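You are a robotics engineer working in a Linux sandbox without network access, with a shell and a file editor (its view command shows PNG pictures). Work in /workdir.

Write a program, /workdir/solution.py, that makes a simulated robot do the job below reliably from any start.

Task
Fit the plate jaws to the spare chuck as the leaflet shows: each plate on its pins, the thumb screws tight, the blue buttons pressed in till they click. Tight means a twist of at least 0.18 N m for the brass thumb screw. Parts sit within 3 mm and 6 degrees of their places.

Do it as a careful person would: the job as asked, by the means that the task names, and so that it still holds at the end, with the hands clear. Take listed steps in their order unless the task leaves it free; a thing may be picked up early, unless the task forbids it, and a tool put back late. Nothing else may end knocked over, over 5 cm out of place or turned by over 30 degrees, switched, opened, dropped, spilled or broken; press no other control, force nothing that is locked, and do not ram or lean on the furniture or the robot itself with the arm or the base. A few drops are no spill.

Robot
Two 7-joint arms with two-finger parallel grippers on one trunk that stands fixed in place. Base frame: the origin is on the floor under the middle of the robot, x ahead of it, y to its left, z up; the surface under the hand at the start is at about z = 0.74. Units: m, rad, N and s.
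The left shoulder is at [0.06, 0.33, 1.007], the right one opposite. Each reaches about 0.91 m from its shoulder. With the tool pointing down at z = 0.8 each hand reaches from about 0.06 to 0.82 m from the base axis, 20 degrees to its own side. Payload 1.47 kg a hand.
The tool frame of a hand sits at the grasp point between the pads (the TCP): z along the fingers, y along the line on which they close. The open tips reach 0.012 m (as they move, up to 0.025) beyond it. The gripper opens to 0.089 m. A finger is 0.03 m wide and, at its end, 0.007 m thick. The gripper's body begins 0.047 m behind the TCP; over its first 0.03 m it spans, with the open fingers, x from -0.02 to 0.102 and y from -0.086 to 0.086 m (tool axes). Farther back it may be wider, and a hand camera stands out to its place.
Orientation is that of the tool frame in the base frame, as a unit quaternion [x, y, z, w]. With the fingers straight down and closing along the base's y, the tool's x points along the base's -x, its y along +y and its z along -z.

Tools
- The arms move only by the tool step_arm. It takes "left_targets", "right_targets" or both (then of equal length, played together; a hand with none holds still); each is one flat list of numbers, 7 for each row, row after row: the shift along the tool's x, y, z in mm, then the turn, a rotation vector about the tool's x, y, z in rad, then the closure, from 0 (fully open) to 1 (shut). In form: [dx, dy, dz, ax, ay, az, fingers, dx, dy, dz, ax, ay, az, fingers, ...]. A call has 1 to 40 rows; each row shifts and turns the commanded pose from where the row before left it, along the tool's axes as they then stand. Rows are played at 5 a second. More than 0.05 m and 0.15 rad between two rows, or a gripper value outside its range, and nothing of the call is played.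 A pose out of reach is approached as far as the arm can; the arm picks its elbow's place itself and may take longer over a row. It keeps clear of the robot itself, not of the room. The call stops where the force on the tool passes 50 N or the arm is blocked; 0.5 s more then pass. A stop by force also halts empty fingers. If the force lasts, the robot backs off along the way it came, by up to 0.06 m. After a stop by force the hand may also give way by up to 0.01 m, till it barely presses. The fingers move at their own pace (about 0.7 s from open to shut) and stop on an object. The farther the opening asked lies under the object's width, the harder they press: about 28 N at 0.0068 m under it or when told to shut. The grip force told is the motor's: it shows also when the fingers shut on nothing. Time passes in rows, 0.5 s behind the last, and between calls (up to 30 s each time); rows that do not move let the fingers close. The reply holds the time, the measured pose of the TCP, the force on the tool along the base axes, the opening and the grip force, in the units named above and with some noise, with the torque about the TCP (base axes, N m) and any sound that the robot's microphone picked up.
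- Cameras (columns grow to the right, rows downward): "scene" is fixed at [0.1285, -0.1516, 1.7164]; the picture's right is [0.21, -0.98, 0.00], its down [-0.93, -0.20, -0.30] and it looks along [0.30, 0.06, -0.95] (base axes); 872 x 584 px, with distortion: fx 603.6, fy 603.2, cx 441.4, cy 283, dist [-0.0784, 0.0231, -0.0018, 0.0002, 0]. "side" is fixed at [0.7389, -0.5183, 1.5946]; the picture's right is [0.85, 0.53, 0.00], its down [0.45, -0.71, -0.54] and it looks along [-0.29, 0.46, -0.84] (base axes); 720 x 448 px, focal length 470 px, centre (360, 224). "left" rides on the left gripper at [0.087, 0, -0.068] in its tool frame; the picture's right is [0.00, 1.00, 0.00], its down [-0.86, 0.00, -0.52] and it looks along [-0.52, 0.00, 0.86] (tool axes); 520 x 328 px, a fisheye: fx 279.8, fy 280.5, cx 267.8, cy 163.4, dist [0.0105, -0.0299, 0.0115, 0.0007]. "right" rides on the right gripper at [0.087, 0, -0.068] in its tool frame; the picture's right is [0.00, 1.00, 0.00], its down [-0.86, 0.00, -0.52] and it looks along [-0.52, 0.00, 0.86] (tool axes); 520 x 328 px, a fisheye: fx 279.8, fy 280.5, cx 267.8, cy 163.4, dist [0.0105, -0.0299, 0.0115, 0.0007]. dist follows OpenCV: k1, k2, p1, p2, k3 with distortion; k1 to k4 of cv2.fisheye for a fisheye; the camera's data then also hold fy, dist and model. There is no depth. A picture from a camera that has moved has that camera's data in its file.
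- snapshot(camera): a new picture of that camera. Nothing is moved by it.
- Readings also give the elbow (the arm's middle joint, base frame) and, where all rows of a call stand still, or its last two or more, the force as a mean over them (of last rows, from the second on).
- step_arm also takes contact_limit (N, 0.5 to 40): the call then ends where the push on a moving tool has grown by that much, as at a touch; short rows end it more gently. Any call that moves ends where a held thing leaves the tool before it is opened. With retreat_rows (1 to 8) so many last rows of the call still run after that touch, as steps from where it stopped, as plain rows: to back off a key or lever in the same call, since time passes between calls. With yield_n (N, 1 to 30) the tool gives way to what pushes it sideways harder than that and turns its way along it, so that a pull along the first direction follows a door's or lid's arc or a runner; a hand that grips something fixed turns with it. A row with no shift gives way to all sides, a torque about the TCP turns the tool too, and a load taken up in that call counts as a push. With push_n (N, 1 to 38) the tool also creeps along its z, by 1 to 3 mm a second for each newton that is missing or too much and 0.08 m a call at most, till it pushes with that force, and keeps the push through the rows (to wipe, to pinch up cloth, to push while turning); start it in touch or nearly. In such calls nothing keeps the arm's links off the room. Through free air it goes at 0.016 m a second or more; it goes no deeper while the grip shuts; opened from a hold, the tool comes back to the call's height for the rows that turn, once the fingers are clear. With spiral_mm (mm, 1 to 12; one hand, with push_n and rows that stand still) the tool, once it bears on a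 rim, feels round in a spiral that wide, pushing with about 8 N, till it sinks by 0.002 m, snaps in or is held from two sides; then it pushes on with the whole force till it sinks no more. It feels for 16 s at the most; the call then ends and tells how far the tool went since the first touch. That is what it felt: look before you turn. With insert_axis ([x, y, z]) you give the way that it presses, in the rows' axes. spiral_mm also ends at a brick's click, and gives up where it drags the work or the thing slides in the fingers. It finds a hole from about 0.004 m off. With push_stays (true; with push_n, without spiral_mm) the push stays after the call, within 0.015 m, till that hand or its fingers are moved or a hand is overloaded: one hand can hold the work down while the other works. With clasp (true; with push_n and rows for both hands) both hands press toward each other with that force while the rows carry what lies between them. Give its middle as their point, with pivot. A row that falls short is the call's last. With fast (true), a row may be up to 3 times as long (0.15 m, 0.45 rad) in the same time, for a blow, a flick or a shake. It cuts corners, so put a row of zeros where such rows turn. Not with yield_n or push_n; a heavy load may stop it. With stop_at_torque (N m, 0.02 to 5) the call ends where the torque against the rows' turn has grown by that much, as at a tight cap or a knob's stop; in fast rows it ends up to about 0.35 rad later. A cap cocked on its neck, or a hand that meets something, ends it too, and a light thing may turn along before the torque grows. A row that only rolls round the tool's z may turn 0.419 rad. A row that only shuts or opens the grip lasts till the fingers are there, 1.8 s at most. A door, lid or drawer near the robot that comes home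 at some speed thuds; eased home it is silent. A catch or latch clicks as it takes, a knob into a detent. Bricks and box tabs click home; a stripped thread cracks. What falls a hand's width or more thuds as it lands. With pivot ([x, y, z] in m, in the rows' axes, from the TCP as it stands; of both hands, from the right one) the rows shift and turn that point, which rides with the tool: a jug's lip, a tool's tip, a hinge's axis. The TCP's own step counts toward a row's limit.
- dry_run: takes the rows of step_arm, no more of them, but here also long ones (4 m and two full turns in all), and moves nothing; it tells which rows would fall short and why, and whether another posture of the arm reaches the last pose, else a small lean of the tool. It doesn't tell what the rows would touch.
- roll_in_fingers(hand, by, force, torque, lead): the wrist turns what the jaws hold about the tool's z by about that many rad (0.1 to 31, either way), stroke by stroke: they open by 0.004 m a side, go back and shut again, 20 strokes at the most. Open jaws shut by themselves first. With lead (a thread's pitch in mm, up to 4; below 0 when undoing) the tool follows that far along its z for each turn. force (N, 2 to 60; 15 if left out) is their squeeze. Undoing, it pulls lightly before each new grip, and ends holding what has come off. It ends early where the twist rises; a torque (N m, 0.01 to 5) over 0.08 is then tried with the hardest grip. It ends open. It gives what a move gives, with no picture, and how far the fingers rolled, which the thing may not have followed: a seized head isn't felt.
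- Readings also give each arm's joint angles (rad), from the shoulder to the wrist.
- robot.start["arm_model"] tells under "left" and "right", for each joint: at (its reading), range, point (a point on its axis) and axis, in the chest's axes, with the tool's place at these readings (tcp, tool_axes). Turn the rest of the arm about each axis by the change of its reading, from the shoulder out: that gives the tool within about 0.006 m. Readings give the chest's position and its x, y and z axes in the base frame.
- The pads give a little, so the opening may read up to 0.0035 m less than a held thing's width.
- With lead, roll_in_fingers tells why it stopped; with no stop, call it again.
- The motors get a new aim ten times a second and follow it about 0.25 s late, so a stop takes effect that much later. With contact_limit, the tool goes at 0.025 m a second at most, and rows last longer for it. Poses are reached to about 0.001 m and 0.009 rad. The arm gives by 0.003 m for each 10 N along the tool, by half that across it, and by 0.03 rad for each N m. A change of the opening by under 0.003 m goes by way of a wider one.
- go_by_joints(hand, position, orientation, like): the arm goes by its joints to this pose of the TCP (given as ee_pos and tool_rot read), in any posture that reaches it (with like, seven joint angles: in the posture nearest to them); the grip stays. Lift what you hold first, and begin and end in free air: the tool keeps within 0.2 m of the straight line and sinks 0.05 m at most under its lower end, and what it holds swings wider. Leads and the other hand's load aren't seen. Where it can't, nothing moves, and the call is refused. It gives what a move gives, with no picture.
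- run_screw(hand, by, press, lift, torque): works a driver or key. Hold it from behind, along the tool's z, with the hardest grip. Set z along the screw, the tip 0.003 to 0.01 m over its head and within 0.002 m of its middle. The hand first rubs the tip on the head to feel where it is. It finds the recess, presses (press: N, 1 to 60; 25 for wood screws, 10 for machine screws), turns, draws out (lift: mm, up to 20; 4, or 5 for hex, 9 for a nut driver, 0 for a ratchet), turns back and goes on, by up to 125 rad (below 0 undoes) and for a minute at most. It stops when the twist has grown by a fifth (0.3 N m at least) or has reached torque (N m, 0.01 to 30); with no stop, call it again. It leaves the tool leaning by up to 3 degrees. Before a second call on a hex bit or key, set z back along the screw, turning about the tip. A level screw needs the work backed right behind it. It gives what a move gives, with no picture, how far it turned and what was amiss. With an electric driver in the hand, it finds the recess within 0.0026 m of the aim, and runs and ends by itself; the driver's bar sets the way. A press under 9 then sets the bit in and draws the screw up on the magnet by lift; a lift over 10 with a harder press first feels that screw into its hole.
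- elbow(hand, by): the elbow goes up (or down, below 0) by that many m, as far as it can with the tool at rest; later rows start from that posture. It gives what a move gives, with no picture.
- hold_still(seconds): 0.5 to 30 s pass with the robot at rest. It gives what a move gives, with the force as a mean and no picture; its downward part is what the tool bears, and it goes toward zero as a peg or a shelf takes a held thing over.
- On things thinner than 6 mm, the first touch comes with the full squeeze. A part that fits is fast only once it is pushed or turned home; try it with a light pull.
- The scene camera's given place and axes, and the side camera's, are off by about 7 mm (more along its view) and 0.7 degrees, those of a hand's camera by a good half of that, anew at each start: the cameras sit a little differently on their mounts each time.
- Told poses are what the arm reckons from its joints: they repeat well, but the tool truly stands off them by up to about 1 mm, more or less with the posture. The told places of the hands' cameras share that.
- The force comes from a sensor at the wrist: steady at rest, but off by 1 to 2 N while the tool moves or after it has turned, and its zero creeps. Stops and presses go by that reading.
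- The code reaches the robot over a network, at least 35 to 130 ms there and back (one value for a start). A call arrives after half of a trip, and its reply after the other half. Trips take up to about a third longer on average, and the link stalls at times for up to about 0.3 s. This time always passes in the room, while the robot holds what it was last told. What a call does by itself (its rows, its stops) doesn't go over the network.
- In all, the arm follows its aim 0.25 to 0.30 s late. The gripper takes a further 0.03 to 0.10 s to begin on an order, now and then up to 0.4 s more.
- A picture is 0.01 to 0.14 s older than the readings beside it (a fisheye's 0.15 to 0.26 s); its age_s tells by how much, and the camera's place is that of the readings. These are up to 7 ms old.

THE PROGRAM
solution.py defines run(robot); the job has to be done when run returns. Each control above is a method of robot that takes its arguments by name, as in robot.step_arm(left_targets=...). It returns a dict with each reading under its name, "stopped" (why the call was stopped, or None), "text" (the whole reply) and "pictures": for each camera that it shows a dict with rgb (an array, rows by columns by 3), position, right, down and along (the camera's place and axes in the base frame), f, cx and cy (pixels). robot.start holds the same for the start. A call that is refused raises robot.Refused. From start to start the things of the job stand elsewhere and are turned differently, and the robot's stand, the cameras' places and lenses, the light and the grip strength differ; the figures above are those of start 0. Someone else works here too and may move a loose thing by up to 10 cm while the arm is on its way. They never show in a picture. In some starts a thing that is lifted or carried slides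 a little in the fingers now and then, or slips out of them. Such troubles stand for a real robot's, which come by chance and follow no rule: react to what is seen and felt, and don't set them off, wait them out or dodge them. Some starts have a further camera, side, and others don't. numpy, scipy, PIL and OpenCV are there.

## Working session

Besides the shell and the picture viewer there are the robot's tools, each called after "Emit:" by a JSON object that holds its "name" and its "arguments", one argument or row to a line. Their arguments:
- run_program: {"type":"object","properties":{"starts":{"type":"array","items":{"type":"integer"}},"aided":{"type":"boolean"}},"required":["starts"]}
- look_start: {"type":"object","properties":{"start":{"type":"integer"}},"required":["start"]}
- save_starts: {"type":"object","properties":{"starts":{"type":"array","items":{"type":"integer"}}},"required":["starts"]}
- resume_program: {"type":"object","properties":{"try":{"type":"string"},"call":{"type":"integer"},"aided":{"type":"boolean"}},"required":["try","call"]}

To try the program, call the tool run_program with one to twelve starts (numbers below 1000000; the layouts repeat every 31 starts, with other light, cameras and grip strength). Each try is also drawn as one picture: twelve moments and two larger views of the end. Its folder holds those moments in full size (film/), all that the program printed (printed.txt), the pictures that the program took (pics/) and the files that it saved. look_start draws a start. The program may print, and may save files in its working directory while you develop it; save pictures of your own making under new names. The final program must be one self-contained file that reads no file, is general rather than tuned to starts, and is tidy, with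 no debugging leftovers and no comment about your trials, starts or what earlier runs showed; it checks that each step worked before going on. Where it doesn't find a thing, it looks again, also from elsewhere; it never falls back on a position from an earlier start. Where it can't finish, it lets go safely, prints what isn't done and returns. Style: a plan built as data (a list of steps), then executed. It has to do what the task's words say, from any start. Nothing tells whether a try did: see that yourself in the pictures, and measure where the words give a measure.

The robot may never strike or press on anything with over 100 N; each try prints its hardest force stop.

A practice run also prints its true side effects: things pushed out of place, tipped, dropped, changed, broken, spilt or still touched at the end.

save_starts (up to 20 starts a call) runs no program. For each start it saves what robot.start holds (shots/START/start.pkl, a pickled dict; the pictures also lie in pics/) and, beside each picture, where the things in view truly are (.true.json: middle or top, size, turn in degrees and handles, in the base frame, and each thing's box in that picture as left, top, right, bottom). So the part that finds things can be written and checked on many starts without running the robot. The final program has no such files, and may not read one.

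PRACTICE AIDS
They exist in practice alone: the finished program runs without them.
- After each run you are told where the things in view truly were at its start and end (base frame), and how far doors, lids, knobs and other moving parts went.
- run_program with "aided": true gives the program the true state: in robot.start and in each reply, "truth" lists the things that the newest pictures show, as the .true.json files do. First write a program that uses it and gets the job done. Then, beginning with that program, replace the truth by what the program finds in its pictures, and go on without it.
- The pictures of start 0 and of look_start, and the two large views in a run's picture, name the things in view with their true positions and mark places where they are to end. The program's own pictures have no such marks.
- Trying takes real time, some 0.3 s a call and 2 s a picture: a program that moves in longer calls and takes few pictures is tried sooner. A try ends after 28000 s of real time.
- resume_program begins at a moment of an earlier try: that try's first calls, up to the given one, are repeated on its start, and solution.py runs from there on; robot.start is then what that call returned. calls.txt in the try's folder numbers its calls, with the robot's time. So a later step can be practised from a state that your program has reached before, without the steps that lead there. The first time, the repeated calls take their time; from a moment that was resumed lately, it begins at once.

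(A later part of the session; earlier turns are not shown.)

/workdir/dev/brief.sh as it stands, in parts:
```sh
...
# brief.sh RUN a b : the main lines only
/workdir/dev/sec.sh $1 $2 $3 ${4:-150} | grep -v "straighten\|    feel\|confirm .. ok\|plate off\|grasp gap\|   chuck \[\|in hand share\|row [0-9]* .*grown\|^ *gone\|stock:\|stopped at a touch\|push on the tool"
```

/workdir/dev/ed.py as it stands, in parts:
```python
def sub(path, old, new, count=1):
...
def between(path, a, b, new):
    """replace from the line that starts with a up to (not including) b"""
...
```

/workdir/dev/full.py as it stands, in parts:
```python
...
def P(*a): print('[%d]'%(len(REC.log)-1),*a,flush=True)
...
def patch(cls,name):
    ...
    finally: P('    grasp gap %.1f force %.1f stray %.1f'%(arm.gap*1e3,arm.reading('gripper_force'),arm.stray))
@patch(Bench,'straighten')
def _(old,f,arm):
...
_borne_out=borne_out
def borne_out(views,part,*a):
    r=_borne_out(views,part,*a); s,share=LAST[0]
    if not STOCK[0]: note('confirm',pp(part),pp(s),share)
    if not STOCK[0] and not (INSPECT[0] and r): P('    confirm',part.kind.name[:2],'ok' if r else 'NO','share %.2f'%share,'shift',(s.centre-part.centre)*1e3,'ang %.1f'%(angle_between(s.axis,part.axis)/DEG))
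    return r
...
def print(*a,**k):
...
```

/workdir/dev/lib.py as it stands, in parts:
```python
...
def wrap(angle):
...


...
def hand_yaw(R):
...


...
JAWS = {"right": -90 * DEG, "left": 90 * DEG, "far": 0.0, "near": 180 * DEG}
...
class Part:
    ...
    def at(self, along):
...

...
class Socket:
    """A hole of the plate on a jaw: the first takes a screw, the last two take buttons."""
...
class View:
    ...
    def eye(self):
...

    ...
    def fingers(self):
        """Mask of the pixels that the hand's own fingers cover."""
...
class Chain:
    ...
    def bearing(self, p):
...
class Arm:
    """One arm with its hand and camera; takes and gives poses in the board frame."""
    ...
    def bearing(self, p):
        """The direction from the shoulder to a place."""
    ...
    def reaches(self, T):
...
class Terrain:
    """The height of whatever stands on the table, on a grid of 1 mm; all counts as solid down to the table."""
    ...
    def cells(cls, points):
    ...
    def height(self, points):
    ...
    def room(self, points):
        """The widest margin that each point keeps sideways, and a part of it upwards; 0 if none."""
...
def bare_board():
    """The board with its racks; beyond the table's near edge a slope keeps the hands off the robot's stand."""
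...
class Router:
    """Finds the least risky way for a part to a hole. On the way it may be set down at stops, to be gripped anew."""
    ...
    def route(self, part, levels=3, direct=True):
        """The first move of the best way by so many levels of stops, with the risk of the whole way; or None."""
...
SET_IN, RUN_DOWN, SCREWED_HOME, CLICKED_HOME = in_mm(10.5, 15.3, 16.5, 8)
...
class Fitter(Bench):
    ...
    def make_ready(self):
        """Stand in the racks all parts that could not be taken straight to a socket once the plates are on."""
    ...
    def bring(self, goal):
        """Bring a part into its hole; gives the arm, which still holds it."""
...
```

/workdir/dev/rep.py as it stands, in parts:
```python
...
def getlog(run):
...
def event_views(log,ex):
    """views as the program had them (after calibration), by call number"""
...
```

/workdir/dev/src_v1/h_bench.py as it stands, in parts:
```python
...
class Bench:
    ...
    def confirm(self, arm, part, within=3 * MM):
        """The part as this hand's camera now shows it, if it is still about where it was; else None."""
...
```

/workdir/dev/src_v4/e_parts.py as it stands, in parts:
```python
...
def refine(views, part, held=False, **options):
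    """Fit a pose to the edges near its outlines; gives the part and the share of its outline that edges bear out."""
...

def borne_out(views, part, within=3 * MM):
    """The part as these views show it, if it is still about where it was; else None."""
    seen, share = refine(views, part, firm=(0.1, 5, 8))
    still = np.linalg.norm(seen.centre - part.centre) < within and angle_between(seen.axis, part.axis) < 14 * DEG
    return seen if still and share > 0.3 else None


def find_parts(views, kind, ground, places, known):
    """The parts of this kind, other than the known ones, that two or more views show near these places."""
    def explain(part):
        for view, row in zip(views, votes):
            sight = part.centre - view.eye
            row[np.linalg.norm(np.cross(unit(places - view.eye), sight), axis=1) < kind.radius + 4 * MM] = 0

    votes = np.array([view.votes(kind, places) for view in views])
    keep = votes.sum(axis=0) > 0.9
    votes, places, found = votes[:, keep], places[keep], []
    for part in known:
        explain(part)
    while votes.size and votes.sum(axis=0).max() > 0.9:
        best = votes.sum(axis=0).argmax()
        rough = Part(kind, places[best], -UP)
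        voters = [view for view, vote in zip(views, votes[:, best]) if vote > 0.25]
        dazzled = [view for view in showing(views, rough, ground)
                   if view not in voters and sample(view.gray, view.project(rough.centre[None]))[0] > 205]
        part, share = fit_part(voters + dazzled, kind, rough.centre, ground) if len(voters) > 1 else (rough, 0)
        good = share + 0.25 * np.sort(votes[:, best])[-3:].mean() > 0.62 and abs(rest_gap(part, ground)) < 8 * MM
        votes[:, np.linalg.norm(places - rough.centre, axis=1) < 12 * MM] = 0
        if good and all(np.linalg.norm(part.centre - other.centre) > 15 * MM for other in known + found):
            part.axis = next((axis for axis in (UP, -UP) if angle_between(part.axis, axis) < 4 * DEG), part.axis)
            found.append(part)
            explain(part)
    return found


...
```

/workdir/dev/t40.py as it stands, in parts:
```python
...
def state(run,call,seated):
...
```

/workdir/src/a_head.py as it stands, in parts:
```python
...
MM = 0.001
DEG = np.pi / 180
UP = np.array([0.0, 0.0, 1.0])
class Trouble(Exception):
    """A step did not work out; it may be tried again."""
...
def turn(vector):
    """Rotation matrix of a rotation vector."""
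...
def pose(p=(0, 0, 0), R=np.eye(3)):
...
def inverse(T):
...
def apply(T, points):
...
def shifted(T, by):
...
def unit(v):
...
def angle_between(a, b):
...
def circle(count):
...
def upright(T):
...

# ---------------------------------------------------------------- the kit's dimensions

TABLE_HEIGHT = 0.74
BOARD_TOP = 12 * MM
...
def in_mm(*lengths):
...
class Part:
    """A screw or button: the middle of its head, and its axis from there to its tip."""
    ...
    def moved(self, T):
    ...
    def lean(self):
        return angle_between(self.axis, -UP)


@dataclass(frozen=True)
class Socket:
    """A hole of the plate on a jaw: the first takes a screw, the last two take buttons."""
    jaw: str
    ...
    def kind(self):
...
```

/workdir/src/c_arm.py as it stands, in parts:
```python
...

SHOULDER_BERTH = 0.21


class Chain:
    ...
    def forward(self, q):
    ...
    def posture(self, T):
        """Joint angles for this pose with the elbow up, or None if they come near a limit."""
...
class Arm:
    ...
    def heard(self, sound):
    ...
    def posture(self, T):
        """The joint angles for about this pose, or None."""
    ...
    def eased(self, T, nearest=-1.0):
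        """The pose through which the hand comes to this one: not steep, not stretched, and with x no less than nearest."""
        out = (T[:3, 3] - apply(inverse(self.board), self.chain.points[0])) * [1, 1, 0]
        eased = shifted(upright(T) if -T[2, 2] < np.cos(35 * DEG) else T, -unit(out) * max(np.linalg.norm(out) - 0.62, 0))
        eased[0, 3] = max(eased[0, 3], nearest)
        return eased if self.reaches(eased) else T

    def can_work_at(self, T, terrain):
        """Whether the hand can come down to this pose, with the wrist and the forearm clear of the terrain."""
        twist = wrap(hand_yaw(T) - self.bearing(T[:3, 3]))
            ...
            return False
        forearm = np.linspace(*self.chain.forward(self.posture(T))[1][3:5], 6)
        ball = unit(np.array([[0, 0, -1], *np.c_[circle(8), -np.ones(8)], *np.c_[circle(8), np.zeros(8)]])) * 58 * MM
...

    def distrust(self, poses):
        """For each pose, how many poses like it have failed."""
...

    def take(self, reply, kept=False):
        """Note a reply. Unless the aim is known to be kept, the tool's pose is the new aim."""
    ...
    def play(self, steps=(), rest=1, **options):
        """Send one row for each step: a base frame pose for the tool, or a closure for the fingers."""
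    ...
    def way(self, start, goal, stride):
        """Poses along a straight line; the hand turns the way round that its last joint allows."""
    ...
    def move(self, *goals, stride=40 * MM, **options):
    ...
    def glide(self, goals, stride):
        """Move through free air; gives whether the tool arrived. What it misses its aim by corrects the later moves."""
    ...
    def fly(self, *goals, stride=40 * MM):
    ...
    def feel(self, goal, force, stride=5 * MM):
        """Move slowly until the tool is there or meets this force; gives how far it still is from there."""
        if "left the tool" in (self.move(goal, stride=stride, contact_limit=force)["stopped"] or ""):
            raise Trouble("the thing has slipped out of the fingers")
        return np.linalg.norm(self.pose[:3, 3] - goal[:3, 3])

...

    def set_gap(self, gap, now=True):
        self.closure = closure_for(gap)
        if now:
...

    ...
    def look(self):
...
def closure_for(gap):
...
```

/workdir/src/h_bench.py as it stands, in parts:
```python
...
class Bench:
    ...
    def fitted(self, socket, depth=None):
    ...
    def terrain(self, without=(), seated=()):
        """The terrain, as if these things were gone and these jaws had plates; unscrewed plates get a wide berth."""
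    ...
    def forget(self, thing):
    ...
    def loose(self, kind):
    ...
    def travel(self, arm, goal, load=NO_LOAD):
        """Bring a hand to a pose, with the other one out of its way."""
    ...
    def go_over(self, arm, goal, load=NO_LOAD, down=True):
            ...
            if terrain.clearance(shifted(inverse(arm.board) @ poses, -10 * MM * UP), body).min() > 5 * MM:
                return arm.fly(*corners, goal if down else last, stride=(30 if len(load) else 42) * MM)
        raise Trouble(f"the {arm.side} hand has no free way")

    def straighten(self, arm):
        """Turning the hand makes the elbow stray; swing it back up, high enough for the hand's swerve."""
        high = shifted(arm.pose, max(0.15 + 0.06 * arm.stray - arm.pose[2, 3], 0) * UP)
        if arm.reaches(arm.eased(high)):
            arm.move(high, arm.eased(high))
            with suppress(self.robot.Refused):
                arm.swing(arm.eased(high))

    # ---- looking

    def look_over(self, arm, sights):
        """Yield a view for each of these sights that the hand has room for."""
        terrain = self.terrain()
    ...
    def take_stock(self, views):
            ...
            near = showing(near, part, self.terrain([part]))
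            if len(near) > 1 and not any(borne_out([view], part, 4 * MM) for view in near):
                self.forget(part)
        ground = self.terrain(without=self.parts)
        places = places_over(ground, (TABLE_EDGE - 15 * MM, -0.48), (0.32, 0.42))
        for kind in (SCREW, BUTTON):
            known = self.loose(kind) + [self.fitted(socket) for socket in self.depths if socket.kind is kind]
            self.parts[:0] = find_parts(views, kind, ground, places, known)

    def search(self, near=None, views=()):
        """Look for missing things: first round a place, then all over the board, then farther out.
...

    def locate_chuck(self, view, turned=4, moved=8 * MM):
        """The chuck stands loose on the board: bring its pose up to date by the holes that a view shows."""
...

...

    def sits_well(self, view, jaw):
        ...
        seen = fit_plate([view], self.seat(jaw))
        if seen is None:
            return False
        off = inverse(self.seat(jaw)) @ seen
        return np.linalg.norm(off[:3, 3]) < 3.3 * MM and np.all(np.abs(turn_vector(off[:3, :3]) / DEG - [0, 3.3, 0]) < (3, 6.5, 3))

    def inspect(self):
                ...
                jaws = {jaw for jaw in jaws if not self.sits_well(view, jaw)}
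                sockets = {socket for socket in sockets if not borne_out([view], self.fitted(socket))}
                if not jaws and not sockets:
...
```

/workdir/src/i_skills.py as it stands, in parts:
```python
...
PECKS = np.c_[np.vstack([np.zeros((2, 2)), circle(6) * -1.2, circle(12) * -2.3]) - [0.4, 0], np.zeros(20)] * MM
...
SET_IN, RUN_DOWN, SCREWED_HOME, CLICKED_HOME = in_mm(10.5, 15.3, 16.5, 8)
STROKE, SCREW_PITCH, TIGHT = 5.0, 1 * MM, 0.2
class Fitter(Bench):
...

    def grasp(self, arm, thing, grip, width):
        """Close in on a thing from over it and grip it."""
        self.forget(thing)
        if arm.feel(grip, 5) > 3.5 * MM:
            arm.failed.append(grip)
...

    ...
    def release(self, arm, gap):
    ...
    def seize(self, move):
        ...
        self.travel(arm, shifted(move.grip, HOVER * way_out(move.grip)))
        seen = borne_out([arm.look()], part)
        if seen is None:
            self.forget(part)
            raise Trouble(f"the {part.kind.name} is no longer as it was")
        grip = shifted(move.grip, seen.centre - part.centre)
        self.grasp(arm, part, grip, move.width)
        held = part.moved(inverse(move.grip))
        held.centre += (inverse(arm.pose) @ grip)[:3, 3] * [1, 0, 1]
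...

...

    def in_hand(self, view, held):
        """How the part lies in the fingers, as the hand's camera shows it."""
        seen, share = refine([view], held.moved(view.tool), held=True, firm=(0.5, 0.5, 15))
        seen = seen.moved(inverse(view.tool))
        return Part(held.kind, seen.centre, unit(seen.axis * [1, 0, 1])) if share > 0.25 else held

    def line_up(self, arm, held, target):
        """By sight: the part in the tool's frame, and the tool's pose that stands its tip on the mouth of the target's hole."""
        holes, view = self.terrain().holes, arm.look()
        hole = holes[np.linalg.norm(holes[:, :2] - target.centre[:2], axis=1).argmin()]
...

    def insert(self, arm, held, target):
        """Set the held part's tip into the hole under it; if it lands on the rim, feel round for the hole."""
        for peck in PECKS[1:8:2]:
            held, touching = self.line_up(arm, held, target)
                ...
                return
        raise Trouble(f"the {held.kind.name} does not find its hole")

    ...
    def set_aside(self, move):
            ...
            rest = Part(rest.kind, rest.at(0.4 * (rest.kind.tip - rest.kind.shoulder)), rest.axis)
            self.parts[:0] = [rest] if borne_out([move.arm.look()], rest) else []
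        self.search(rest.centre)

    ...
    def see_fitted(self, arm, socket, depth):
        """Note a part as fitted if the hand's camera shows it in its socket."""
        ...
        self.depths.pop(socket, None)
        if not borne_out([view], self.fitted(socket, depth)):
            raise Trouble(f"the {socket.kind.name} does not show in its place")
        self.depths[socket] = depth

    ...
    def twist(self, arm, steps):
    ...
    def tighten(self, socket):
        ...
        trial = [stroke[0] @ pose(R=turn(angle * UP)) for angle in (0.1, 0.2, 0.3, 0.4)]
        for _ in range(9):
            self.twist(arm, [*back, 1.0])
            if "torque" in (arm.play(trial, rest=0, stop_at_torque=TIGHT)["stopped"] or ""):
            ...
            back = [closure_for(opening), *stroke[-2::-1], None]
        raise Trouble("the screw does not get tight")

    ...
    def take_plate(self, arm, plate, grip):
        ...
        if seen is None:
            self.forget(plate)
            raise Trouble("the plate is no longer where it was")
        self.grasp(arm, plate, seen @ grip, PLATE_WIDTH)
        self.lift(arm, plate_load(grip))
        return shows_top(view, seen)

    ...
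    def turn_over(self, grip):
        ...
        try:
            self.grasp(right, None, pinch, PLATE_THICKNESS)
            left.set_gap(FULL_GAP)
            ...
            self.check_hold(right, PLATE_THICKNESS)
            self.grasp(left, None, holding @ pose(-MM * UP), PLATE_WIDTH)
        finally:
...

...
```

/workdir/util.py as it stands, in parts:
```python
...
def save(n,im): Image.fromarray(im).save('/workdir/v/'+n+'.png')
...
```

```bash
cd /workdir; cp -r src dev/src_v5; cat > /tmp/e.py <<'E'
import sys; sys.path.insert(0,'/workdir/dev')
from ed import *
# 1 confirmation
between('e_parts.py','def borne_out(','def find_parts(','''def borne_out(view, part, within=3 * MM):
    """The part as this view shows it, if it is still about where it was; else None."""
    seen, share = refine([view], part, firm=(0.1, 5, 8))
    clear = share > (0.6 if np.linalg.norm(view.eye - part.centre) < 0.17 else 0.4)
    return seen if clear and part.is_like(seen, within) else None


''')
sub('a_head.py','''        return angle_between(self.axis, -UP)

''','''        return angle_between(self.axis, -UP)

    def is_like(self, other, within=3 * MM):
        return np.linalg.norm(other.centre - self.centre) < within and angle_between(other.axis, self.axis) < 14 * DEG

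''')
sub('h_bench.py','borne_out([view], part, 4 * MM)','borne_out(view, part, 4 * MM)')
sub('h_bench.py','borne_out([view], self.fitted(socket))','borne_out(view, self.fitted(socket))')
sub('i_skills.py','borne_out([move.arm.look()], rest)','borne_out(move.arm.look(), rest)')
sub('h_bench.py','''    def locate_chuck(''','''    def confirm(self, arm, view, part):
        """A part as a hovering hand's view shows it. If that view does not, the hand looks from other sides and comes back."""
        hover, closure, seen = arm.pose, arm.closure, borne_out(view, part)
        self.forget(part)
        if seen is None:
            self.search(part.centre)
            seen = next((other for other in self.loose(part.kind) if part.is_like(other, 4 * MM)), None)
            if seen is None:
                raise Trouble(f"the {part.kind.name} does not show where it should be")
            arm.closure = closure
            self.travel(arm, hover)
            self.forget(seen)
        return seen

    def locate_chuck(''')
sub('i_skills.py','''        seen = borne_out([arm.look()], part)
        if seen is None:
            self.forget(part)
            raise Trouble(f"the {part.kind.name} is no longer as it was")
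        grip = shifted(move.grip, seen.centre - part.centre)
        self.grasp(arm, part, grip, move.width)
''','''        grip = shifted(move.grip, self.confirm(arm, arm.look(), part).centre - part.centre)
        self.grasp(arm, grip, move.width)
''')
sub('i_skills.py','''    def grasp(self, arm, thing, grip, width):
        """Close in on a thing from over it and grip it."""
        self.forget(thing)
''','''    def grasp(self, arm, grip, width):
        """Close in on a thing from over it and grip it."""
''')
sub('i_skills.py','''        if seen is None:
            self.forget(plate)
            raise Trouble("the plate is no longer where it was")
        self.grasp(arm, plate, seen @ grip''','''        self.forget(plate)
        if seen is None:
            raise Trouble("the plate is no longer where it was")
        self.grasp(arm, seen @ grip''')
sub('i_skills.py','self.grasp(right, None, pinch','self.grasp(right, pinch')
sub('i_skills.py','self.grasp(left, None, holding','self.grasp(left, holding')
sub('i_skills.py','''        if not borne_out([view], self.fitted(socket, depth)):
            raise Trouble(f"the {socket.kind.name} does not show in its place")
''','''        self.confirm(arm, view, self.fitted(socket, depth))
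''')
# 2 in hand
between('i_skills.py','    def in_hand(','    def line_up(','''    def in_hand(self, view, held):
        """How the part lies in the fingers. The picture tells its direction from the camera well, its distance badly."""
        expected = held.moved(view.tool)
        seen, share = refine([view], expected, held=True, firm=(0.5, 0.5, 15))
        sight = unit(seen.centre - view.eye)
        seen = seen.moved(shifted(np.eye(4), 0.75 * sight * (sight @ (expected.centre - seen.centre)))).moved(inverse(view.tool))
        return Part(held.kind, seen.centre, unit(seen.axis * [1, 0, 1])) if share > 0.25 else held

''')
sub('i_skills.py','seen.moved(shifted(np.eye(4), 0.75 * sight * (sight @ (expected.centre - seen.centre)))).moved(inverse(view.tool))',
 'seen.moved(inverse(view.tool) @ pose(0.75 * sight * (sight @ (expected.centre - seen.centre))))')
# 3 insert
between('i_skills.py','        for peck in PECKS[1:8:2]:','        raise Trouble(f"the {held.kind.name} does not find its hole")','''        for aside in in_mm(0, 0, 2.5, -2.5):
            held, touching = self.line_up(arm, held, target)
            depth = (apply(touching, held.centre) - target.centre)[2]
            touching = shifted(touching, aside * upright(touching)[:3, 0])
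            arm.fly(shifted(touching, 6 * MM * UP), stride=12 * MM)
            if arm.feel(shifted(touching, -depth * UP), 3) < 0.5 * depth or arm.heard("snap"):
                return
            felt = arm.play(rest=2, push_n=8, spiral_mm=3.5, insert_axis=held.axis.tolist())["stopped"] or ""
            if ("sank" in felt and (touching - arm.pose)[2, 3] > 0.5 * depth) or arm.heard("snap") or arm.gap < 2 * MM:
                return
            if arm.feel(shifted(touching, 20 * MM * UP), 6) > 5 * MM:
                return
''')
# 4 phantom
sub('h_bench.py','''(0.32, 0.42))
''','''(0.32, 0.42))
        places = places[self.ground.height(places) < 45 * MM]
''')
# 5 forearm
between('c_arm.py','        forearm = np.linspace(','    def distrust(','''        q = self.posture(T)
        forearm = np.linspace(*self.chain.forward(q)[1][3:5], 6)
        # With its roll near a quarter turn the forearm sags, as the arm chooses its elbow's place.
        sagged = apply(inverse(self.board), forearm) - np.interp(abs(q[4]), (0.5, 1.5), in_mm(10, 50)) * UP
        ball = unit(np.array([[0, 0, -1], *np.c_[circle(8), -np.ones(8)], *np.c_[circle(8), np.zeros(8)]])) * FOREARM_RADIUS
        return (np.linalg.norm(forearm - self.chain.points[0] * [1, -1, 1], axis=1).min() > SHOULDER_BERTH
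                and terrain.room(sagged[:, None] + ball).min() > 5 * MM)

''')
sub('c_arm.py','SHOULDER_BERTH = 0.21\n','SHOULDER_BERTH, FOREARM_RADIUS = 0.21, 0.085\n')
sub('c_arm.py','''        if "left the tool" in (self.move(goal, stride=stride, contact_limit=force)["stopped"] or ""):
            raise Trouble("the thing has slipped out of the fingers")
''','''        sinking = goal[2, 3] < self.pose[2, 3]
        if "left the tool" in (self.move(goal, stride=stride, contact_limit=force)["stopped"] or ""):
            raise Trouble("the thing has slipped out of the fingers")
        if sinking and "leant" in self.reply["text"]:
            self.failed.append(goal)
            raise Trouble(f"the {self.side} forearm touches something")
''')
sub('c_arm.py','''    def set_gap(''','''    def raise_elbow(self):
        if self.stray > 0.35:
            with suppress(self.robot.Refused):
                self.take(self.robot.elbow(hand=self.side, by=0.15))

    def set_gap(''')
sub('c_arm.py','''upright(T) if -T[2, 2] < np.cos(35 * DEG) else T''','''upright(T) if is_steep(T) else T''')
sub('a_head.py','''

# ---------------------------------------------------------------- the kit's''','''

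def is_steep(T):
    return -T[2, 2] < np.cos(35 * DEG)


# ---------------------------------------------------------------- the kit's''')
between('h_bench.py','''                return arm.fly(*corners, goal if down''','''    def straighten(''','''                break
        else:
            raise Trouble(f"the {arm.side} hand has no free way")
        stride = (30 if len(load) else 42) * MM
        if is_steep(last):
            # Leaning the hand over lets the elbow sink, so it is done in two halves with the elbow raised after each.
            leaning = inverse(arm.board) @ arm.way(arm.board @ corners[2], arm.board @ last, 9 * MM)
            for goals in ([*corners[:3], leaning[len(leaning) // 2]], [last]):
                arm.glide(goals, stride)
                arm.raise_elbow()
            corners = []
        arm.fly(*corners, goal if down else last, stride=stride)

''')
# 6 tighten
between('i_skills.py','        for _ in range(9):\n            self.twist(arm, [*back, 1.0])','        raise Trouble("the screw does not get tight")','''        for _ in range(16):
            self.twist(arm, [*back, 1.0])
            if "torque" in (arm.play(trial, rest=0, stop_at_torque=TIGHT)["stopped"] or ""):
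                self.twist(arm, [arm.aim @ pose(R=turn(0.41 * row * UP)) for row in range(1, 6)])
                self.release(arm, opening)
                return self.see_fitted(arm, socket, SCREWED_HOME)
            # Short strokes, as fingers that slip on a seated screw drag the chuck round.
            self.twist(arm, stroke[1:7])
            back = [closure_for(opening), *stroke[5::-1], None]
''')
sub('/workdir/dev/full.py','''def borne_out(views,part,*a):
    r=_borne_out(views,part,*a)''','''def borne_out(view,part,*a):
    r=_borne_out(view,part,*a)''')
sub('/workdir/dev/full.py','''@patch(Bench,'straighten')''','''@patch(Arm,'raise_elbow')
def _(old,arm):
    q,t,T=arm.stray,arm.reply['t'],arm.pose; old(arm)
    if q>0.35: P('      elbow %s %.1f -> %.1f  %.1fs moved %.1f'%(arm.side,q,arm.stray,arm.reply['t']-t,np.linalg.norm(arm.pose[:3,3]-T[:3,3])*1e3))
@patch(Bench,'straighten')''')
E
python /tmp/e.py; ./build.sh dev/rec.py dev/full.py; python -c "import solution"; sed -n '/def go_over/,/def straighten/p' src/h_bench.py; cat dev/t40.py | head -50; ls dev
```

```text
    def go_over(self, arm, goal, load=NO_LOAD, down=True):
        """Go up, over and down, at the lowest level where the hand and its load clear everything; a load stays over the table."""
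        terrain, start, nearest = self.terrain(), arm.pose, TABLE_EDGE + 80 * MM if len(load) else -1.0
        terrain.lift(50 * MM)
        gaps = sorted(round(gap, 3) for gap in (arm.gap, arm.gap if len(load) else (1 - arm.closure) * FULL_GAP))
        body = np.vstack([hand_points(*gaps)[1], load])
        for level in np.arange(min(start[2, 3], goal[2, 3]), 0.42, 12 * MM):
            first, last = (shifted(T, max(level - T[2, 3], 0) * UP) for T in (start, goal))
            corners = [first, arm.eased(first, nearest), arm.eased(last, nearest), last]
            poses = [T for a, b in zip(corners, corners[1:]) for T in arm.way(arm.board @ a, arm.board @ b, 9 * MM)]
            if terrain.clearance(shifted(inverse(arm.board) @ poses, -10 * MM * UP), body).min() > 5 * MM:
                break
        else:
            raise Trouble(f"the {arm.side} hand has no free way")
        stride = (30 if len(load) else 42) * MM
        if is_steep(last):
            # Leaning the hand over lets the elbow sink, so it is done in two halves with the elbow raised after each.
            leaning = inverse(arm.board) @ arm.way(arm.board @ corners[2], arm.board @ last, 9 * MM)
            for goals in ([*corners[:3], leaning[len(leaning) // 2]], [last]):
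                arm.glide(goals, stride)
                arm.raise_elbow()
            corners = []
        arm.fly(*corners, goal if down else last, stride=stride)

    def straighten(self, arm):
import sys; sys.path.insert(0,'dev')
from rep import *
def state(run,call,seated):
    log,ex=getlog(run); f=bench_of(log,ex); f.ground.lift(bare_board().heights)
    st=[e for e in ex['ev'] if e[1]=='stock' and e[0]<=call][-1]
    f.parts=[Part(SCREW if n.startswith('th') else BUTTON,c,a) for n,c,a in st[2]]; f.plates=list(st[3]); f.seated=set(seated)
    return f
if __name__=='__main__':
  for run,call,seated,off,tilt in (('036_start15',139,['right'],-20,20),('036_start28',139,['right','left'],30,40)):
    f=state(run,call,seated)
    print([ (middle_of(p)*1e3).round() for p in f.plates])
    f.plates=[p for p in f.plates if middle_of(p)[1]>0.135]
    for side in (1,-1):
        grip=plate_grip(off*MM,tilt*DEG,side); terrain=f.terrain()
        T=shifted(PLATE_RESTS@grip,4*MM*UP)
        print(side,terrain.clearance(T,plate_load(grip))*1e3,terrain.clearance(T,hand_points(PLATE_WIDTH,PLATE_OPENING)[1])*1e3,[int(f.left.can_work_at(r@grip,terrain)) for r in PLATE_RESTS])
ba.py
base.py
brief.sh
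cache
calls.py
cam.py
conf.py
conf2.py
data.py
draw.py
e1.py
e10.py
e11.py
e2.py
e3.py
e4.py
e5.py
e6.py
e7.py
e8.py
e9.py
ed.py
fits.py
fix0.npy
fix0L.npy
full.py
inhand.py
ins.py
joints.py
kin.py
lib.py
mkstate.py
pics.py
planeview.py
plates.py
rec.py
rep.py
sec.sh
src_v1
src_v2
src_v3
src_v4
src_v5
state.py
t1.py
t10.py
t11.py
t12.py
t13.py
t14.py
t15.py
t16.py
t17.py
t18.py
t19.py
t2.py
t20.py
t21.py
t22.py
t23.py
t24.py
t25.py
t26.py
t3.py
t30.py
t31.py
t32.py
t33.py
t4.py
t40.py
t41.py
t42.py
t43.py
t5.py
t6.py
t7.py
t8.py
t9.py
t9h.py
tq.py
x1.py
x2.py
x3.py
x4.py
x5.py
xh.py
```

```bash
cd /workdir; grep -l "make_ready\|Router" dev/*.py; cat dev/state.py; for f in $(grep -l "make_ready\|Router" dev/t*.py | tail -2); do echo "== $f"; cat $f; done; cat dev/rep.py
```

```text
dev/lib.py
dev/t17.py
STATE={'left': {'board': [[0.9999902400784698, 0.004325144265923065, 0.0009015957426886869, 0.4843640047674262], [-0.004324986636348937, 0.9999906315881261, -0.0001767104300703515, -0.11557577701313856], [-0.0009023515942717067, 0.0001728093158519089, 0.9999995779491814, 0.7399796956256521], [0.0, 0.0, 0.0, 1.0]], 'mount': [[0.0017919541236289035, -0.8550127044425887, -0.5186039569287813, 0.08837807500589026], [0.9999895384883948, -0.0006504403963167284, 0.004527675016826058, -0.00031582943781306006], [-0.004208540624249855, -0.518606644933384, 0.8550025941579084, -0.069006233976575], [0.0, 0.0, 0.0, 1.0]], 'told_mount': [[0.00019318180690964558, -0.8550872470504616, -0.5184841006361256, 0.08535019950516776], [0.9999988524752168, -0.0006138737133772423, 0.0013849936149558275, -0.0007791523923342536], [-0.0015025741375796174, -0.5184837732183396, 0.8550861472274208, -0.06748723113284183], [0.0, 0.0, 0.0, 1.0]]}, 'right': {'board': [[0.9999997317068811, -0.0006593685983405199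, -0.000319091237435625, 0.48481548711827], [0.0006588225063422537, 0.9999983235105954, -0.0017084873145848563, -0.11355163526352527], [0.00032021722536851413, 0.001708276631720655, 0.9999984896247985, 0.7400438677306329], [0.0, 0.0, 0.0, 1.0]], 'mount': [[-0.002778306011693667, -0.8578332576403861, -0.5139205999974976, 0.08555286642455133], [0.9999849366464721, 4.9436139907177293e-05, -0.005488536801294645, 0.0001283548509445044], [0.004733655654616372, -0.5139281074646049, 0.8578201984460336, -0.07016656558793229], [0.0, 0.0, 0.0, 1.0]], 'told_mount': [[6.394488158201066e-05, -0.8552587949130953, -0.5182011092566785, 0.08705290164407775], [0.9999985881061655, -0.0008154715055971493, 0.0014692827839634722, -7.743076890040501e-05], [-0.0016791952619668003, -0.5182004715648408, 0.8552575352332468, -0.0679609911627439], [0.0, 0.0, 0.0, 1.0]]}}

def restore(robot):
    out=[]
    for s in ('left','right'):
        if 'pictures' not in robot.start or s not in robot.start['pictures']:
            robot.start.setdefault('pictures',{})[s]=robot.r.snapshot(camera=s)['pictures'][s]
        a=Arm(robot,s)
        for k,v in STATE[s].items(): setattr(a,k,np.array(v))
        out.append(a)
    return out
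== dev/t17.py
from data import *
import time
def world(run):
    f='/workdir/dev/cache/w_%s.pkl'%run
    right,close,left,T,arms=cached(run)
    if not os.path.exists(f):
        ground=kit_terrain(); t=time.time(); add_cloths(ground,right+left); t1=time.time(); add_leaflet(ground,right+left); t2=time.time()
        places=places_over(ground,(-0.2,-0.42),(0.3,0.3))
        parts=[p for kind in (SCREW,BUTTON) for p in find_parts(right,kind,ground,places)]
        plates=[p for p in find_plates(right+left,ground) if p[2,3]<0.04]
        print('cloth %.1f leaflet %.1f'%(t1-t,t2-t1),len(parts),len(plates))
        pickle.dump((ground.heights,parts,plates),open(f,'wb'))
    h,parts,plates=pickle.load(open(f,'rb'))
    for a in arms.values(): a.postures={}; a.failed=[]
    for p in parts: p.kind=SCREW if p.kind==SCREW else BUTTON
    return Terrain(h),parts,plates,arms
def terrain_of(ground,parts,plates):
    t=Terrain(ground.heights)
    for p in parts: t.add_part(p)
    for p in plates: t.add_plate(p)
    return t
def desc(m):
    hold=m.part.moved(inverse(m.grip))
    return '%s w%.0f risk %.1f bend %d x %.0f d %.1f yaw %d tilt %d roll %d -> %s lean %d'%(m.arm.side,m.width*1e3,m.risk,round(np.arctan2(hold.axis[0],hold.axis[2])/DEG),hold.centre[0]*1e3,(tip_reach(m.width)-hold.centre[2])*1e3,hand_yaw(m.grip)/DEG,np.arcsin(m.grip[2,0])/DEG,np.arcsin(m.grip[2,1])/DEG,(m.target.centre*1e3).round(),m.target.lean/DEG)+(' h %d'%(np.arctan2(m.target.axis[1],m.target.axis[0])/DEG) if m.target.lean>1 else '')
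if __name__=='__main__':
  for run in [r for r in RUNS if len(sys.argv)==1 or r.split('start')[1] in sys.argv[1:]]:
    ground,parts,plates,arms=world(run); A=[arms['right'],arms['left']]
    seats=[seat_of(j*90*DEG) for j in range(4)]
    print(run,len(parts))
    for part in parts:
        t=time.time(); kind=part.kind
        goal=standing(kind,holes_of(seats[3])[0 if kind is SCREW else 3],0.0105 if kind is SCREW else 0.008)
        r=Router(A,terrain_of(ground,[],seats),goal); m=r.move(part,goal,r.EASY)
        if m is None:
            r=Router(A,terrain_of(ground,[p for p in parts if p is not part],plates),goal); m=r.route(part,3,False); tag='PARK'
        else:
            r=Router(A,terrain_of(ground,[p for p in parts if p is not part],seats),goal); m=r.route(part); tag='    '
        if tag=='PARK' or m is None or m.risk>7 or m.arm.side=='left': print('  ',tag,kind.name[:5],(part.centre*1e3).round(),'lean %d h %d'%(part.lean/DEG,np.arctan2(part.axis[1],part.axis[0])/DEG),'|',desc(m) if m else 'NONE!!!!','%.1fs'%(time.time()-t),flush=True)
        while m is not None and m.target.centre[2]<0.08 and m.target.lean>0.1:
            t=time.time(); m=r.route(m.rest,1 if m.rest.lean<2 else 2,False); print('            then',desc(m) if m else 'NONE','%.1fs'%(time.time()-t))
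import sys,glob; sys.path[:0]=['dev','.']
from lib import *
from util import *
np.set_printoptions(precision=2, suppress=True, linewidth=200)
def getlog(run):
    return pickle.load(open('/workdir/runs/'+run+'/log.pkl','rb'))
class Fake:
    def __init__(s,start): s.start=start
def views_of(log,arms,want=None):
    out={}
    for i,(n,k,r) in enumerate(log):
        if n=='snapshot':
            if k['camera'] in arms and (want is None or i in want): out[i]=(k['camera'],arms[k['camera']].view_of(r['pictures'][k['camera']]))
        elif 'left_ee_pos' in r:
            for a in arms.values(): a.reply=r
    return out
def arms_of(log,extra=None):
    f=Fake(log[0][2]); arms={s:Arm(f,s) for s in ('left','right')}
    if extra:
        for s,c in (('left','L'),('right','R')):
            if c+'b' in extra: arms[s].board=extra[c+'b']; arms[s].mount=extra[c+'m']
    return arms
def event_views(log,ex):
    """views as the program had them (after calibration), by call number"""
    out={}
    for e in ex['ev']:
        if e[1]=='view':
            i,_,side,cam,tool,gap,wood,board=e
            v=View(log[i][2]['pictures'][side],cam.copy(),tool.copy()); v.gap,v.wood=gap,wood; v.side=side; v.board=board; out[i]=v
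    return out
def bench_of(log,ex):
    f=Fitter(Fake(log[0][2]))
    for a in f.arms:
        c=a.side[0].upper()
        if c+'b' in ex: a.board,a.mount=ex[c+'b'],ex[c+'m']
    if 'ground' in ex: g=ex['ground']; f.ground=Terrain((g/1e3 if g.dtype==np.uint8 else g).astype(np.float32))
    return f
```

```bash
cd /workdir; cat > dev/t44.py <<'E'
"""plan-only rehearsal of the parts' moves from a logged survey"""
import sys,os,time; sys.path.insert(0,'dev')
from t40 import *
import lib
from multiprocessing import Pool
def md(m):
    return '%s%s l%d %s r%.0f yaw %d tilt %d'%(m.part.kind.name[:2],(m.part.centre*1e3).round().astype(int),m.part.lean/DEG,m.arm.side[0],m.risk,hand_yaw(m.grip)/DEG,np.arcsin(m.grip[2,0])/DEG)
def old(self,T,terrain):
    twist = wrap(hand_yaw(T) - self.bearing(T[:3, 3]))
    if abs(twist) > 2.7 or not (self.reaches(T) and self.reaches(shifted(T, 70 * MM * UP))): return False
    forearm = np.linspace(*self.chain.forward(self.posture(T))[1][3:5], 6)
    ball = unit(np.array([[0, 0, -1], *np.c_[circle(8), -np.ones(8)], *np.c_[circle(8), np.zeros(8)]])) * 58 * MM
    return (np.linalg.norm(forearm - self.chain.points[0] * [1, -1, 1], axis=1).min() > SHOULDER_BERTH and terrain.room(apply(inverse(self.board), forearm)[:, None] + ball).min() > 5 * MM)
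def go(run):
    log,ex=getlog(run); st=[e for e in ex['ev'] if e[1]=='stock']
    first=next((e for e in st if len(e[2])==12),st[0])
    f=state(run,first[0],[]); out=[]
    def set_aside(m):
        out.append(md(m)); f.forget(m.part); r=m.rest
        f.parts.insert(0,Part(r.kind,r.at(0.4*(r.kind.tip-r.kind.shoulder)) if r.lean<0.7 else r.centre,r.axis))
    def carry(m):
        if m.risk>8.5: out.append('!'+md(m))
        f.forget(m.part)
    f.set_aside,f.carry,f.search=set_aside,carry,lambda *a:None
    f.make_ready(); f.seated=set(JAWS); f.plates=[]; out.append('||')
    for s in [Socket(j,0) for j in JAWS]+[Socket(j,i) for j in ("far","right","left","near") for i in (3,4)]:
        try: f.bring(f.fitted(s,SET_IN if not s.index else CLICKED_HOME)); f.depths[s]=SCREWED_HOME if not s.index else CLICKED_HOME
        except Trouble as e: out.append('FAIL '+str(e))
    return run,out
if __name__=='__main__':
    runs=sys.argv[1:]
    new=dict(Pool(6).map(go,runs)); Arm.can_work_at=old; was=dict(Pool(6).map(go,runs))
    for r in runs:
        print(r,len(was[r]),'->',len(new[r]))
        for x in was[r]:
            if x not in new[r]: print('    was',x)
        for x in new[r]:
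            if x not in was[r] or 'FAIL' in x: print('    now',x)
E
nproc; time python dev/t44.py 037_start0 037_start19 037_start20 037_start21 037_start27 037_start8 034_start1 034_start14 034_start38 035_start36 035_start42
```

```text
2multiprocessing.pool.RemoteTraceback: 
"""
Traceback (most recent call last):
  File "/workdir/dev/t44.py", line 15, in go
    log,ex=getlog(run); st=[e for e in ex['ev'] if e[1]=='stock']
                                       ~~^^^^^^
KeyError: 'ev'
"""

The above exception was the direct cause of the following exception:

Traceback (most recent call last):
  File "/workdir/dev/t44.py", line 32, in <module>
    new=dict(Pool(6).map(go,runs)); Arm.can_work_at=old; was=dict(Pool(6).map(go,runs))
             ~~~~~~~~~~~^^^^^^^^^
KeyError: 'ev'

real	0m29.767s
user	0m48.978s
sys	0m4.434s
```

```bash
cd /workdir; sed -i 's/Pool(6)/Pool(2)/g' dev/t44.py; time python dev/t44.py 037_start0 037_start19 037_start20 037_start21 037_start27 037_start8 034_start1 034_start14 034_start38
```

```text
037_start0 14 -> 14
037_start19 9 -> 9
037_start20 9 -> 9
037_start21 8 -> 8
037_start27 5 -> 5
037_start8 7 -> 7
    now FAIL no button can be gripped where it lies
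034_start1 6 -> 6
034_start14 4 -> 4
034_start38 4 -> 4
real	0m48.850s
user	1m29.799s
sys	0m3.825s
```

```bash
cd /workdir; grep -n -E "carry|TROUBLE|new |gone " runs/037_start8/dev.txt | cut -c1-200 | sed -n '1,60p'
```

```text
4:        new bu[  53.3 -112.9   28.8] lean 0 h -180
5:        new bu[-103.8  -45.1   28.6] lean 0 h -180
6:        new bu[-149.2  -79.2   16.5] lean 0 h -180
7:        new bu[ 108.3 -114.9   28.9] lean 0 h -180
8:        new bu[ 93.4 -56.9  28.7] lean 0 h -180
9:        new bu[  91.5 -268.1   28.7] lean 0 h -180
10:        new bu[  42.9 -301.     9.4] lean 83 h 90
11:        new bu[ -34.5 -302.1    9. ] lean 82 h 90
12:        new th[129.4   3.6  26. ] lean 67 h 9
13:        new th[-155.  -171.5   27.1] lean 0 h -180
14:        new th[ 185.4 -237.9   28.3] lean 0 h -180
15:        new th[-146.7 -238.4   27.3] lean 0 h -180
17:[36]   carry bu[ -34.5 -302.1    9. ] lean 82 h 90 | right w20 risk 24.3 bend 90 x -4 d 5.5 yaw 90 tilt -7 roll 0 -> bu[  89.  -232.    44.9] lean 90 h 90 t 39.1
25:        new bu[  89.5 -231.6   43.6] lean 83 h 91
26:[54]   carry bu[  89.5 -231.6   43.6] lean 83 h 91 | right w20 risk 14.6 bend 40 x -4 d -3.5 yaw 91 tilt 43 roll 0 -> bu[ -47.6 -239.1   36.8] lean 0 h -180 t 100.8
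36:[67]   carry th[129.4   3.6  26. ] lean 67 h 9 | right w26 risk 10.0 bend -60 x -4 d 5.5 yaw -170 tilt -7 roll 0 -> th[  60.4 -220.    51.7] lean 0 h -180 t 130.9
44:[80]   carry bu[  53.3 -112.9   28.8] lean 0 h -180 | right w20 risk 10.2 bend 0 x -8 d 5.5 yaw 90 tilt 0 roll 0 -> bu[ -47.6 -135.1   36.8] lean 0 h -180 t 159.6
54:[93]   carry bu[ 93.4 -56.9  28.7] lean 0 h -180 | right w20 risk 8.7 bend 0 x 8 d 5.5 yaw 75 tilt 0 roll 0 -> bu[ 118.4 -150.    46.1] lean 0 h -180 t 183.9
126:[196]   carry th[  60.4 -220.    44.9] lean 0 h -180 | right w26 risk 3.9 bend 0 x -8 d 5.5 yaw 15 tilt 0 roll 0 -> th[  0.5 -54.4  99.3] lean 0 h -180 t 204.1
144:[215]   carry th[-155.  -171.5   27.1] lean 0 h -180 | right w26 risk 3.9 bend 10 x 0 d 5.5 yaw 15 tilt -10 roll 0 -> th[ 0.2 53.4 99.3] lean 0 h -180 t 361.2
163:[235]   carry th[ 185.4 -237.9   28.3] lean 0 h -180 | right w26 risk 4.4 bend 0 x -8 d 5.5 yaw 0 tilt 0 roll 0 -> th[54.5 -0.7 99.3] lean 0 h -180 t 391.1
179:[251]   carry th[-146.7 -238.4   27.3] lean 0 h -180 | right w26 risk 4.0 bend 20 x 8 d 5.5 yaw 15 tilt -20 roll 0 -> th[-53.8  -0.6  99.3] lean 0 h -180 t 415.9
243:[375]   carry bu[ 108.3 -114.9   28.9] lean 0 h -180 | right w20 risk 6.7 bend -10 x -12 d 3.5 yaw 90 tilt 10 roll 0 -> bu[ 74.1 -42.4  90.8] lean 0 h -180 t 775.4
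255:[388]   carry bu[ 118.4 -150.    42.9] lean 0 h -180 | right w20 risk 4.9 bend 0 x -8 d 3.5 yaw 15 tilt 0 roll 0 -> bu[78.1 30.5 90.8] lean 0 h -180 t 799.1
267:[401]   carry bu[ -47.6 -135.1   33.6] lean 0 h -180 | right w20 risk 4.9 bend 0 x 8 d 3.5 yaw 30 tilt 0 roll 0 -> bu[-41.2 -73.4  90.8] lean 0 h -180 t 823.8
278:[413]   carry bu[-103.8  -45.1   28.6] lean 0 h -180 | right w20 risk 5.4 bend 0 x 8 d 5.5 yaw 30 tilt 0 roll 0 -> bu[ 31.4 -78.5  90.8] lean 0 h -180 t 839.2
280:[415] TROUBLE press button 2 into the right plate: the button is no longer as it was t 841
285:        new bu[-103.6  -45.3   28.5] lean 0 h -180
287:[427]   carry bu[-103.6  -45.3   28.5] lean 0 h -180 | right w20 risk 5.4 bend 0 x 8 d 5.5 yaw 30 tilt 0 roll 0 -> bu[ 31.7 -78.1  90.8] lean 0 h -180 t 859.6
289:[429] TROUBLE press button 2 into the right plate: the button is no longer as it was t 865
293:        new bu[-103.7  -45.7   28.3] lean 0 h -180
295:[439]   carry bu[-103.7  -45.7   28.3] lean 0 h -180 | right w20 risk 5.4 bend -10 x 8 d 2.0 yaw 30 tilt 10 roll 0 -> bu[ 31.3 -78.4  90.8] lean 0 h -180 t 881.5
306:[451]   carry bu[-149.2  -79.2   16.5] lean 0 h -180 | right w20 risk 5.5 bend -10 x -8 d 3.5 yaw 0 tilt 10 roll 0 -> bu[42.2 71.2 90.8] lean 0 h -180 t 901.4
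317:[463]   carry bu[ -47.6 -239.1   33.6] lean 0 h -180 | right w20 risk 4.9 bend 0 x -8 d 3.5 yaw 15 tilt 0 roll 0 -> bu[-29.6  76.4  90.8] lean 0 h -180 t 920.6
328:[475]   carry bu[  91.5 -268.1   28.7] lean 0 h -180 | right w20 risk 4.9 bend 0 x 4 d 5.5 yaw 90 tilt 0 roll 0 -> bu[-70.5  40.   90.8] lean 0 h -180 t 938.7
340:[488] TROUBLE press button 2 into the near plate: no button can be gripped where it lies t 959
348:        new bu[  42.7 -301.2    9.1] lean 82 h 89
350:[526]   carry bu[  42.7 -301.2    9.1] lean 82 h 89 | right w20 risk 25.7 bend 80 x -4 d 3.5 yaw 89 tilt 2 roll 0 -> bu[  89.  -232.    44.9] lean 90 h 90 t 1017.9
358:        new bu[  88.5 -230.    44. ] lean 83 h 91
359:[543]   carry bu[  88.5 -230.    44. ] lean 83 h 91 | right w20 risk 10.5 bend 20 x -8 d 0.5 yaw 91 tilt 63 roll 0 -> bu[-75.2 -31.7  90.8] lean 0 h -180 t 1051.8
```

```bash
cd /workdir; cat > /tmp/q.py <<'E'
import sys,os; sys.path.insert(0,'dev')
from t40 import *
from t44 import md
f=state('037_start8',36,[]); 
part=[p for p in f.parts if abs(p.centre[0]-0.043)<0.005 and p.centre[1]<-0.29][0]
H=f.terrain([part]).heights
c=Terrain.cells(part.centre)
print(np.round(H[c[0]-30:c[0]+31:4,c[1]-30:c[1]+31:2]*1e3).astype(int))
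goal=f.fitted(Socket('near',4),CLICKED_HOME)
for name,ter in (('all',f.terrain([part])),('alone',f.terrain(f.parts)),('bare',bare_board())):
    for dy in (0,-0.3,0.3,-0.6,0.6):
        p=Part(part.kind,part.centre+[0,dy*MM,0],part.axis)
        m=Router(f.arms,ter,goal).route(p,direct=False); print(name,dy,m and md(m))
log,ex=getlog('037_start8'); V=event_views(log,ex)
v=V[528] if 528 in V else V[min(k for k in V if k>526)]
save(up(v.rgb,2),'a')
E
python /tmp/q.py
```

```text
[[42 42 42 42 42 42 42 42  0  0  0  0  0  0  0  0  0  0  0  0  0  0  0  0  0  0 12 12 12 12 12]
 [42 42 42 42 42 42 42 42  0  0  0  0  0  0  0  0  0  0  0  0  0  0  0  0  0  0 12 12 12 12 12]
 [42 42 42 42 42 42 42 42  0  0  0  0  0  0  0  0  0  0  0  0  0  0  0  0  0  0 12 12 12 12 12]
 [42 42 42 42 42 42 42 42  0  0  0  0  0  0  0  0  0  0  0  0  0  0  0  0  0  0 12 12 12 12 12]
 [42 42 42 42 42 42 42  0  0  0  0  0  0  0  0  0  0  0  0  0  0  0  0  0  0  0 12 12 12 12 12]
 [42 42 42 42 42 42 42  0  0  0  0  0  0  0  0  0  0  0  0  0  0  0  0  0  0  0 12 12 12 12 12]
 [42 42 42 42 42 42 42  0  0  0  0  0  0  0  0  0  0  0  0  0  0  0  0  0  0  0 12 12 12 12 12]
 [42 42 42 42 42 42 42  0  0  0  0  0  0  0  0  0  0  0  0  0  0  0  0  0  0  0 12 12 12 12 12]
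 [42 42 42 42 42 42 42  0  0  0  0  0  0  0  0  0  0  0  0  0  0  0  0  0  0  0 12 12 12 12 12]
 [42 42 42 42 42 42 42  0  0  0  0  0  0  0  0  0  0  0  0  0  0  0  0  0  0  0 12 12 12 12 12]
 [42 42 42 42 42 42  0  0  0  0  0  0  0  0  0  0  0  0  0  0  0  0  0  0  0  0 12 12 12 12 12]
 [42 42 42 42 42 42  0  0  0  0  0  0  0  0  0  0  0  0  0  0  0  0  0  0  0  0 12 12 12 12 12]
 [42 42 42 42 42  0  0  0  0  0  0  0  0  0  0  0  0  0  0  0  0  0  0  0  0  0 12 12 12 12 12]
 [42 42  0  0  0  0  0  0  0  0  0  0  0  0  0  0  0  0  0  0  0  0  0  0  0  0 12 12 12 12 12]
 [ 0  0  0  0  0  0  0  0  0  0  0  0  0  0  0  0  0  0  0  0  0  0  0  0  0  0 12 12 12 12 12]
 [ 0  0  0  0  0  0  0  0  0  0  0  0  0  0  0  0  0  0  0  0  0  0  0  0  0  0 12 12 12 12 12]]
all 0 None
all -0.3 bu[  43 -301    9] l83 r r25 yaw 90 tilt 3
all 0.3 bu[  43 -301    9] l83 r r30 yaw -89 tilt 36
all -0.6 bu[  43 -302    9] l83 r r25 yaw 90 tilt -6
all 0.6 bu[  43 -300    9] l83 r r30 yaw -89 tilt 36
alone 0 None
alone -0.3 bu[  43 -301    9] l83 r r25 yaw 90 tilt 3
alone 0.3 bu[  43 -301    9] l83 r r30 yaw -89 tilt 36
alone -0.6 bu[  43 -302    9] l83 r r25 yaw 90 tilt -6
alone 0.6 bu[  43 -300    9] l83 r r30 yaw -89 tilt 36
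bare 0 bu[  43 -301    9] l83 r r15 yaw 90 tilt 43
bare -0.3 bu[  43 -301    9] l83 r r15 yaw 90 tilt 43
bare 0.3 bu[  43 -301    9] l83 r r15 yaw 90 tilt 43
bare -0.6 bu[  43 -302    9] l83 r r15 yaw 90 tilt 43
bare 0.6 bu[  43 -300    9] l83 r r15 yaw 90 tilt 43Traceback (most recent call last):
  File "/tmp/q.py", line 16, in <module>
    save(up(v.rgb,2),'a')
    ~~~~^^^^^^^^^^^^^^^^^
  File "/workdir/util.py", line 5, in save
    def save(n,im): Image.fromarray(im).save('/workdir/v/'+n+'.png')
                    ~~~~~~~~~~~~~~~^^^^
    arr = obj.__array_interface__
          ^^^^^^^^^^^^^^^^^^^^^^^
AttributeError: 'str' object has no attribute '__array_interface__'
```

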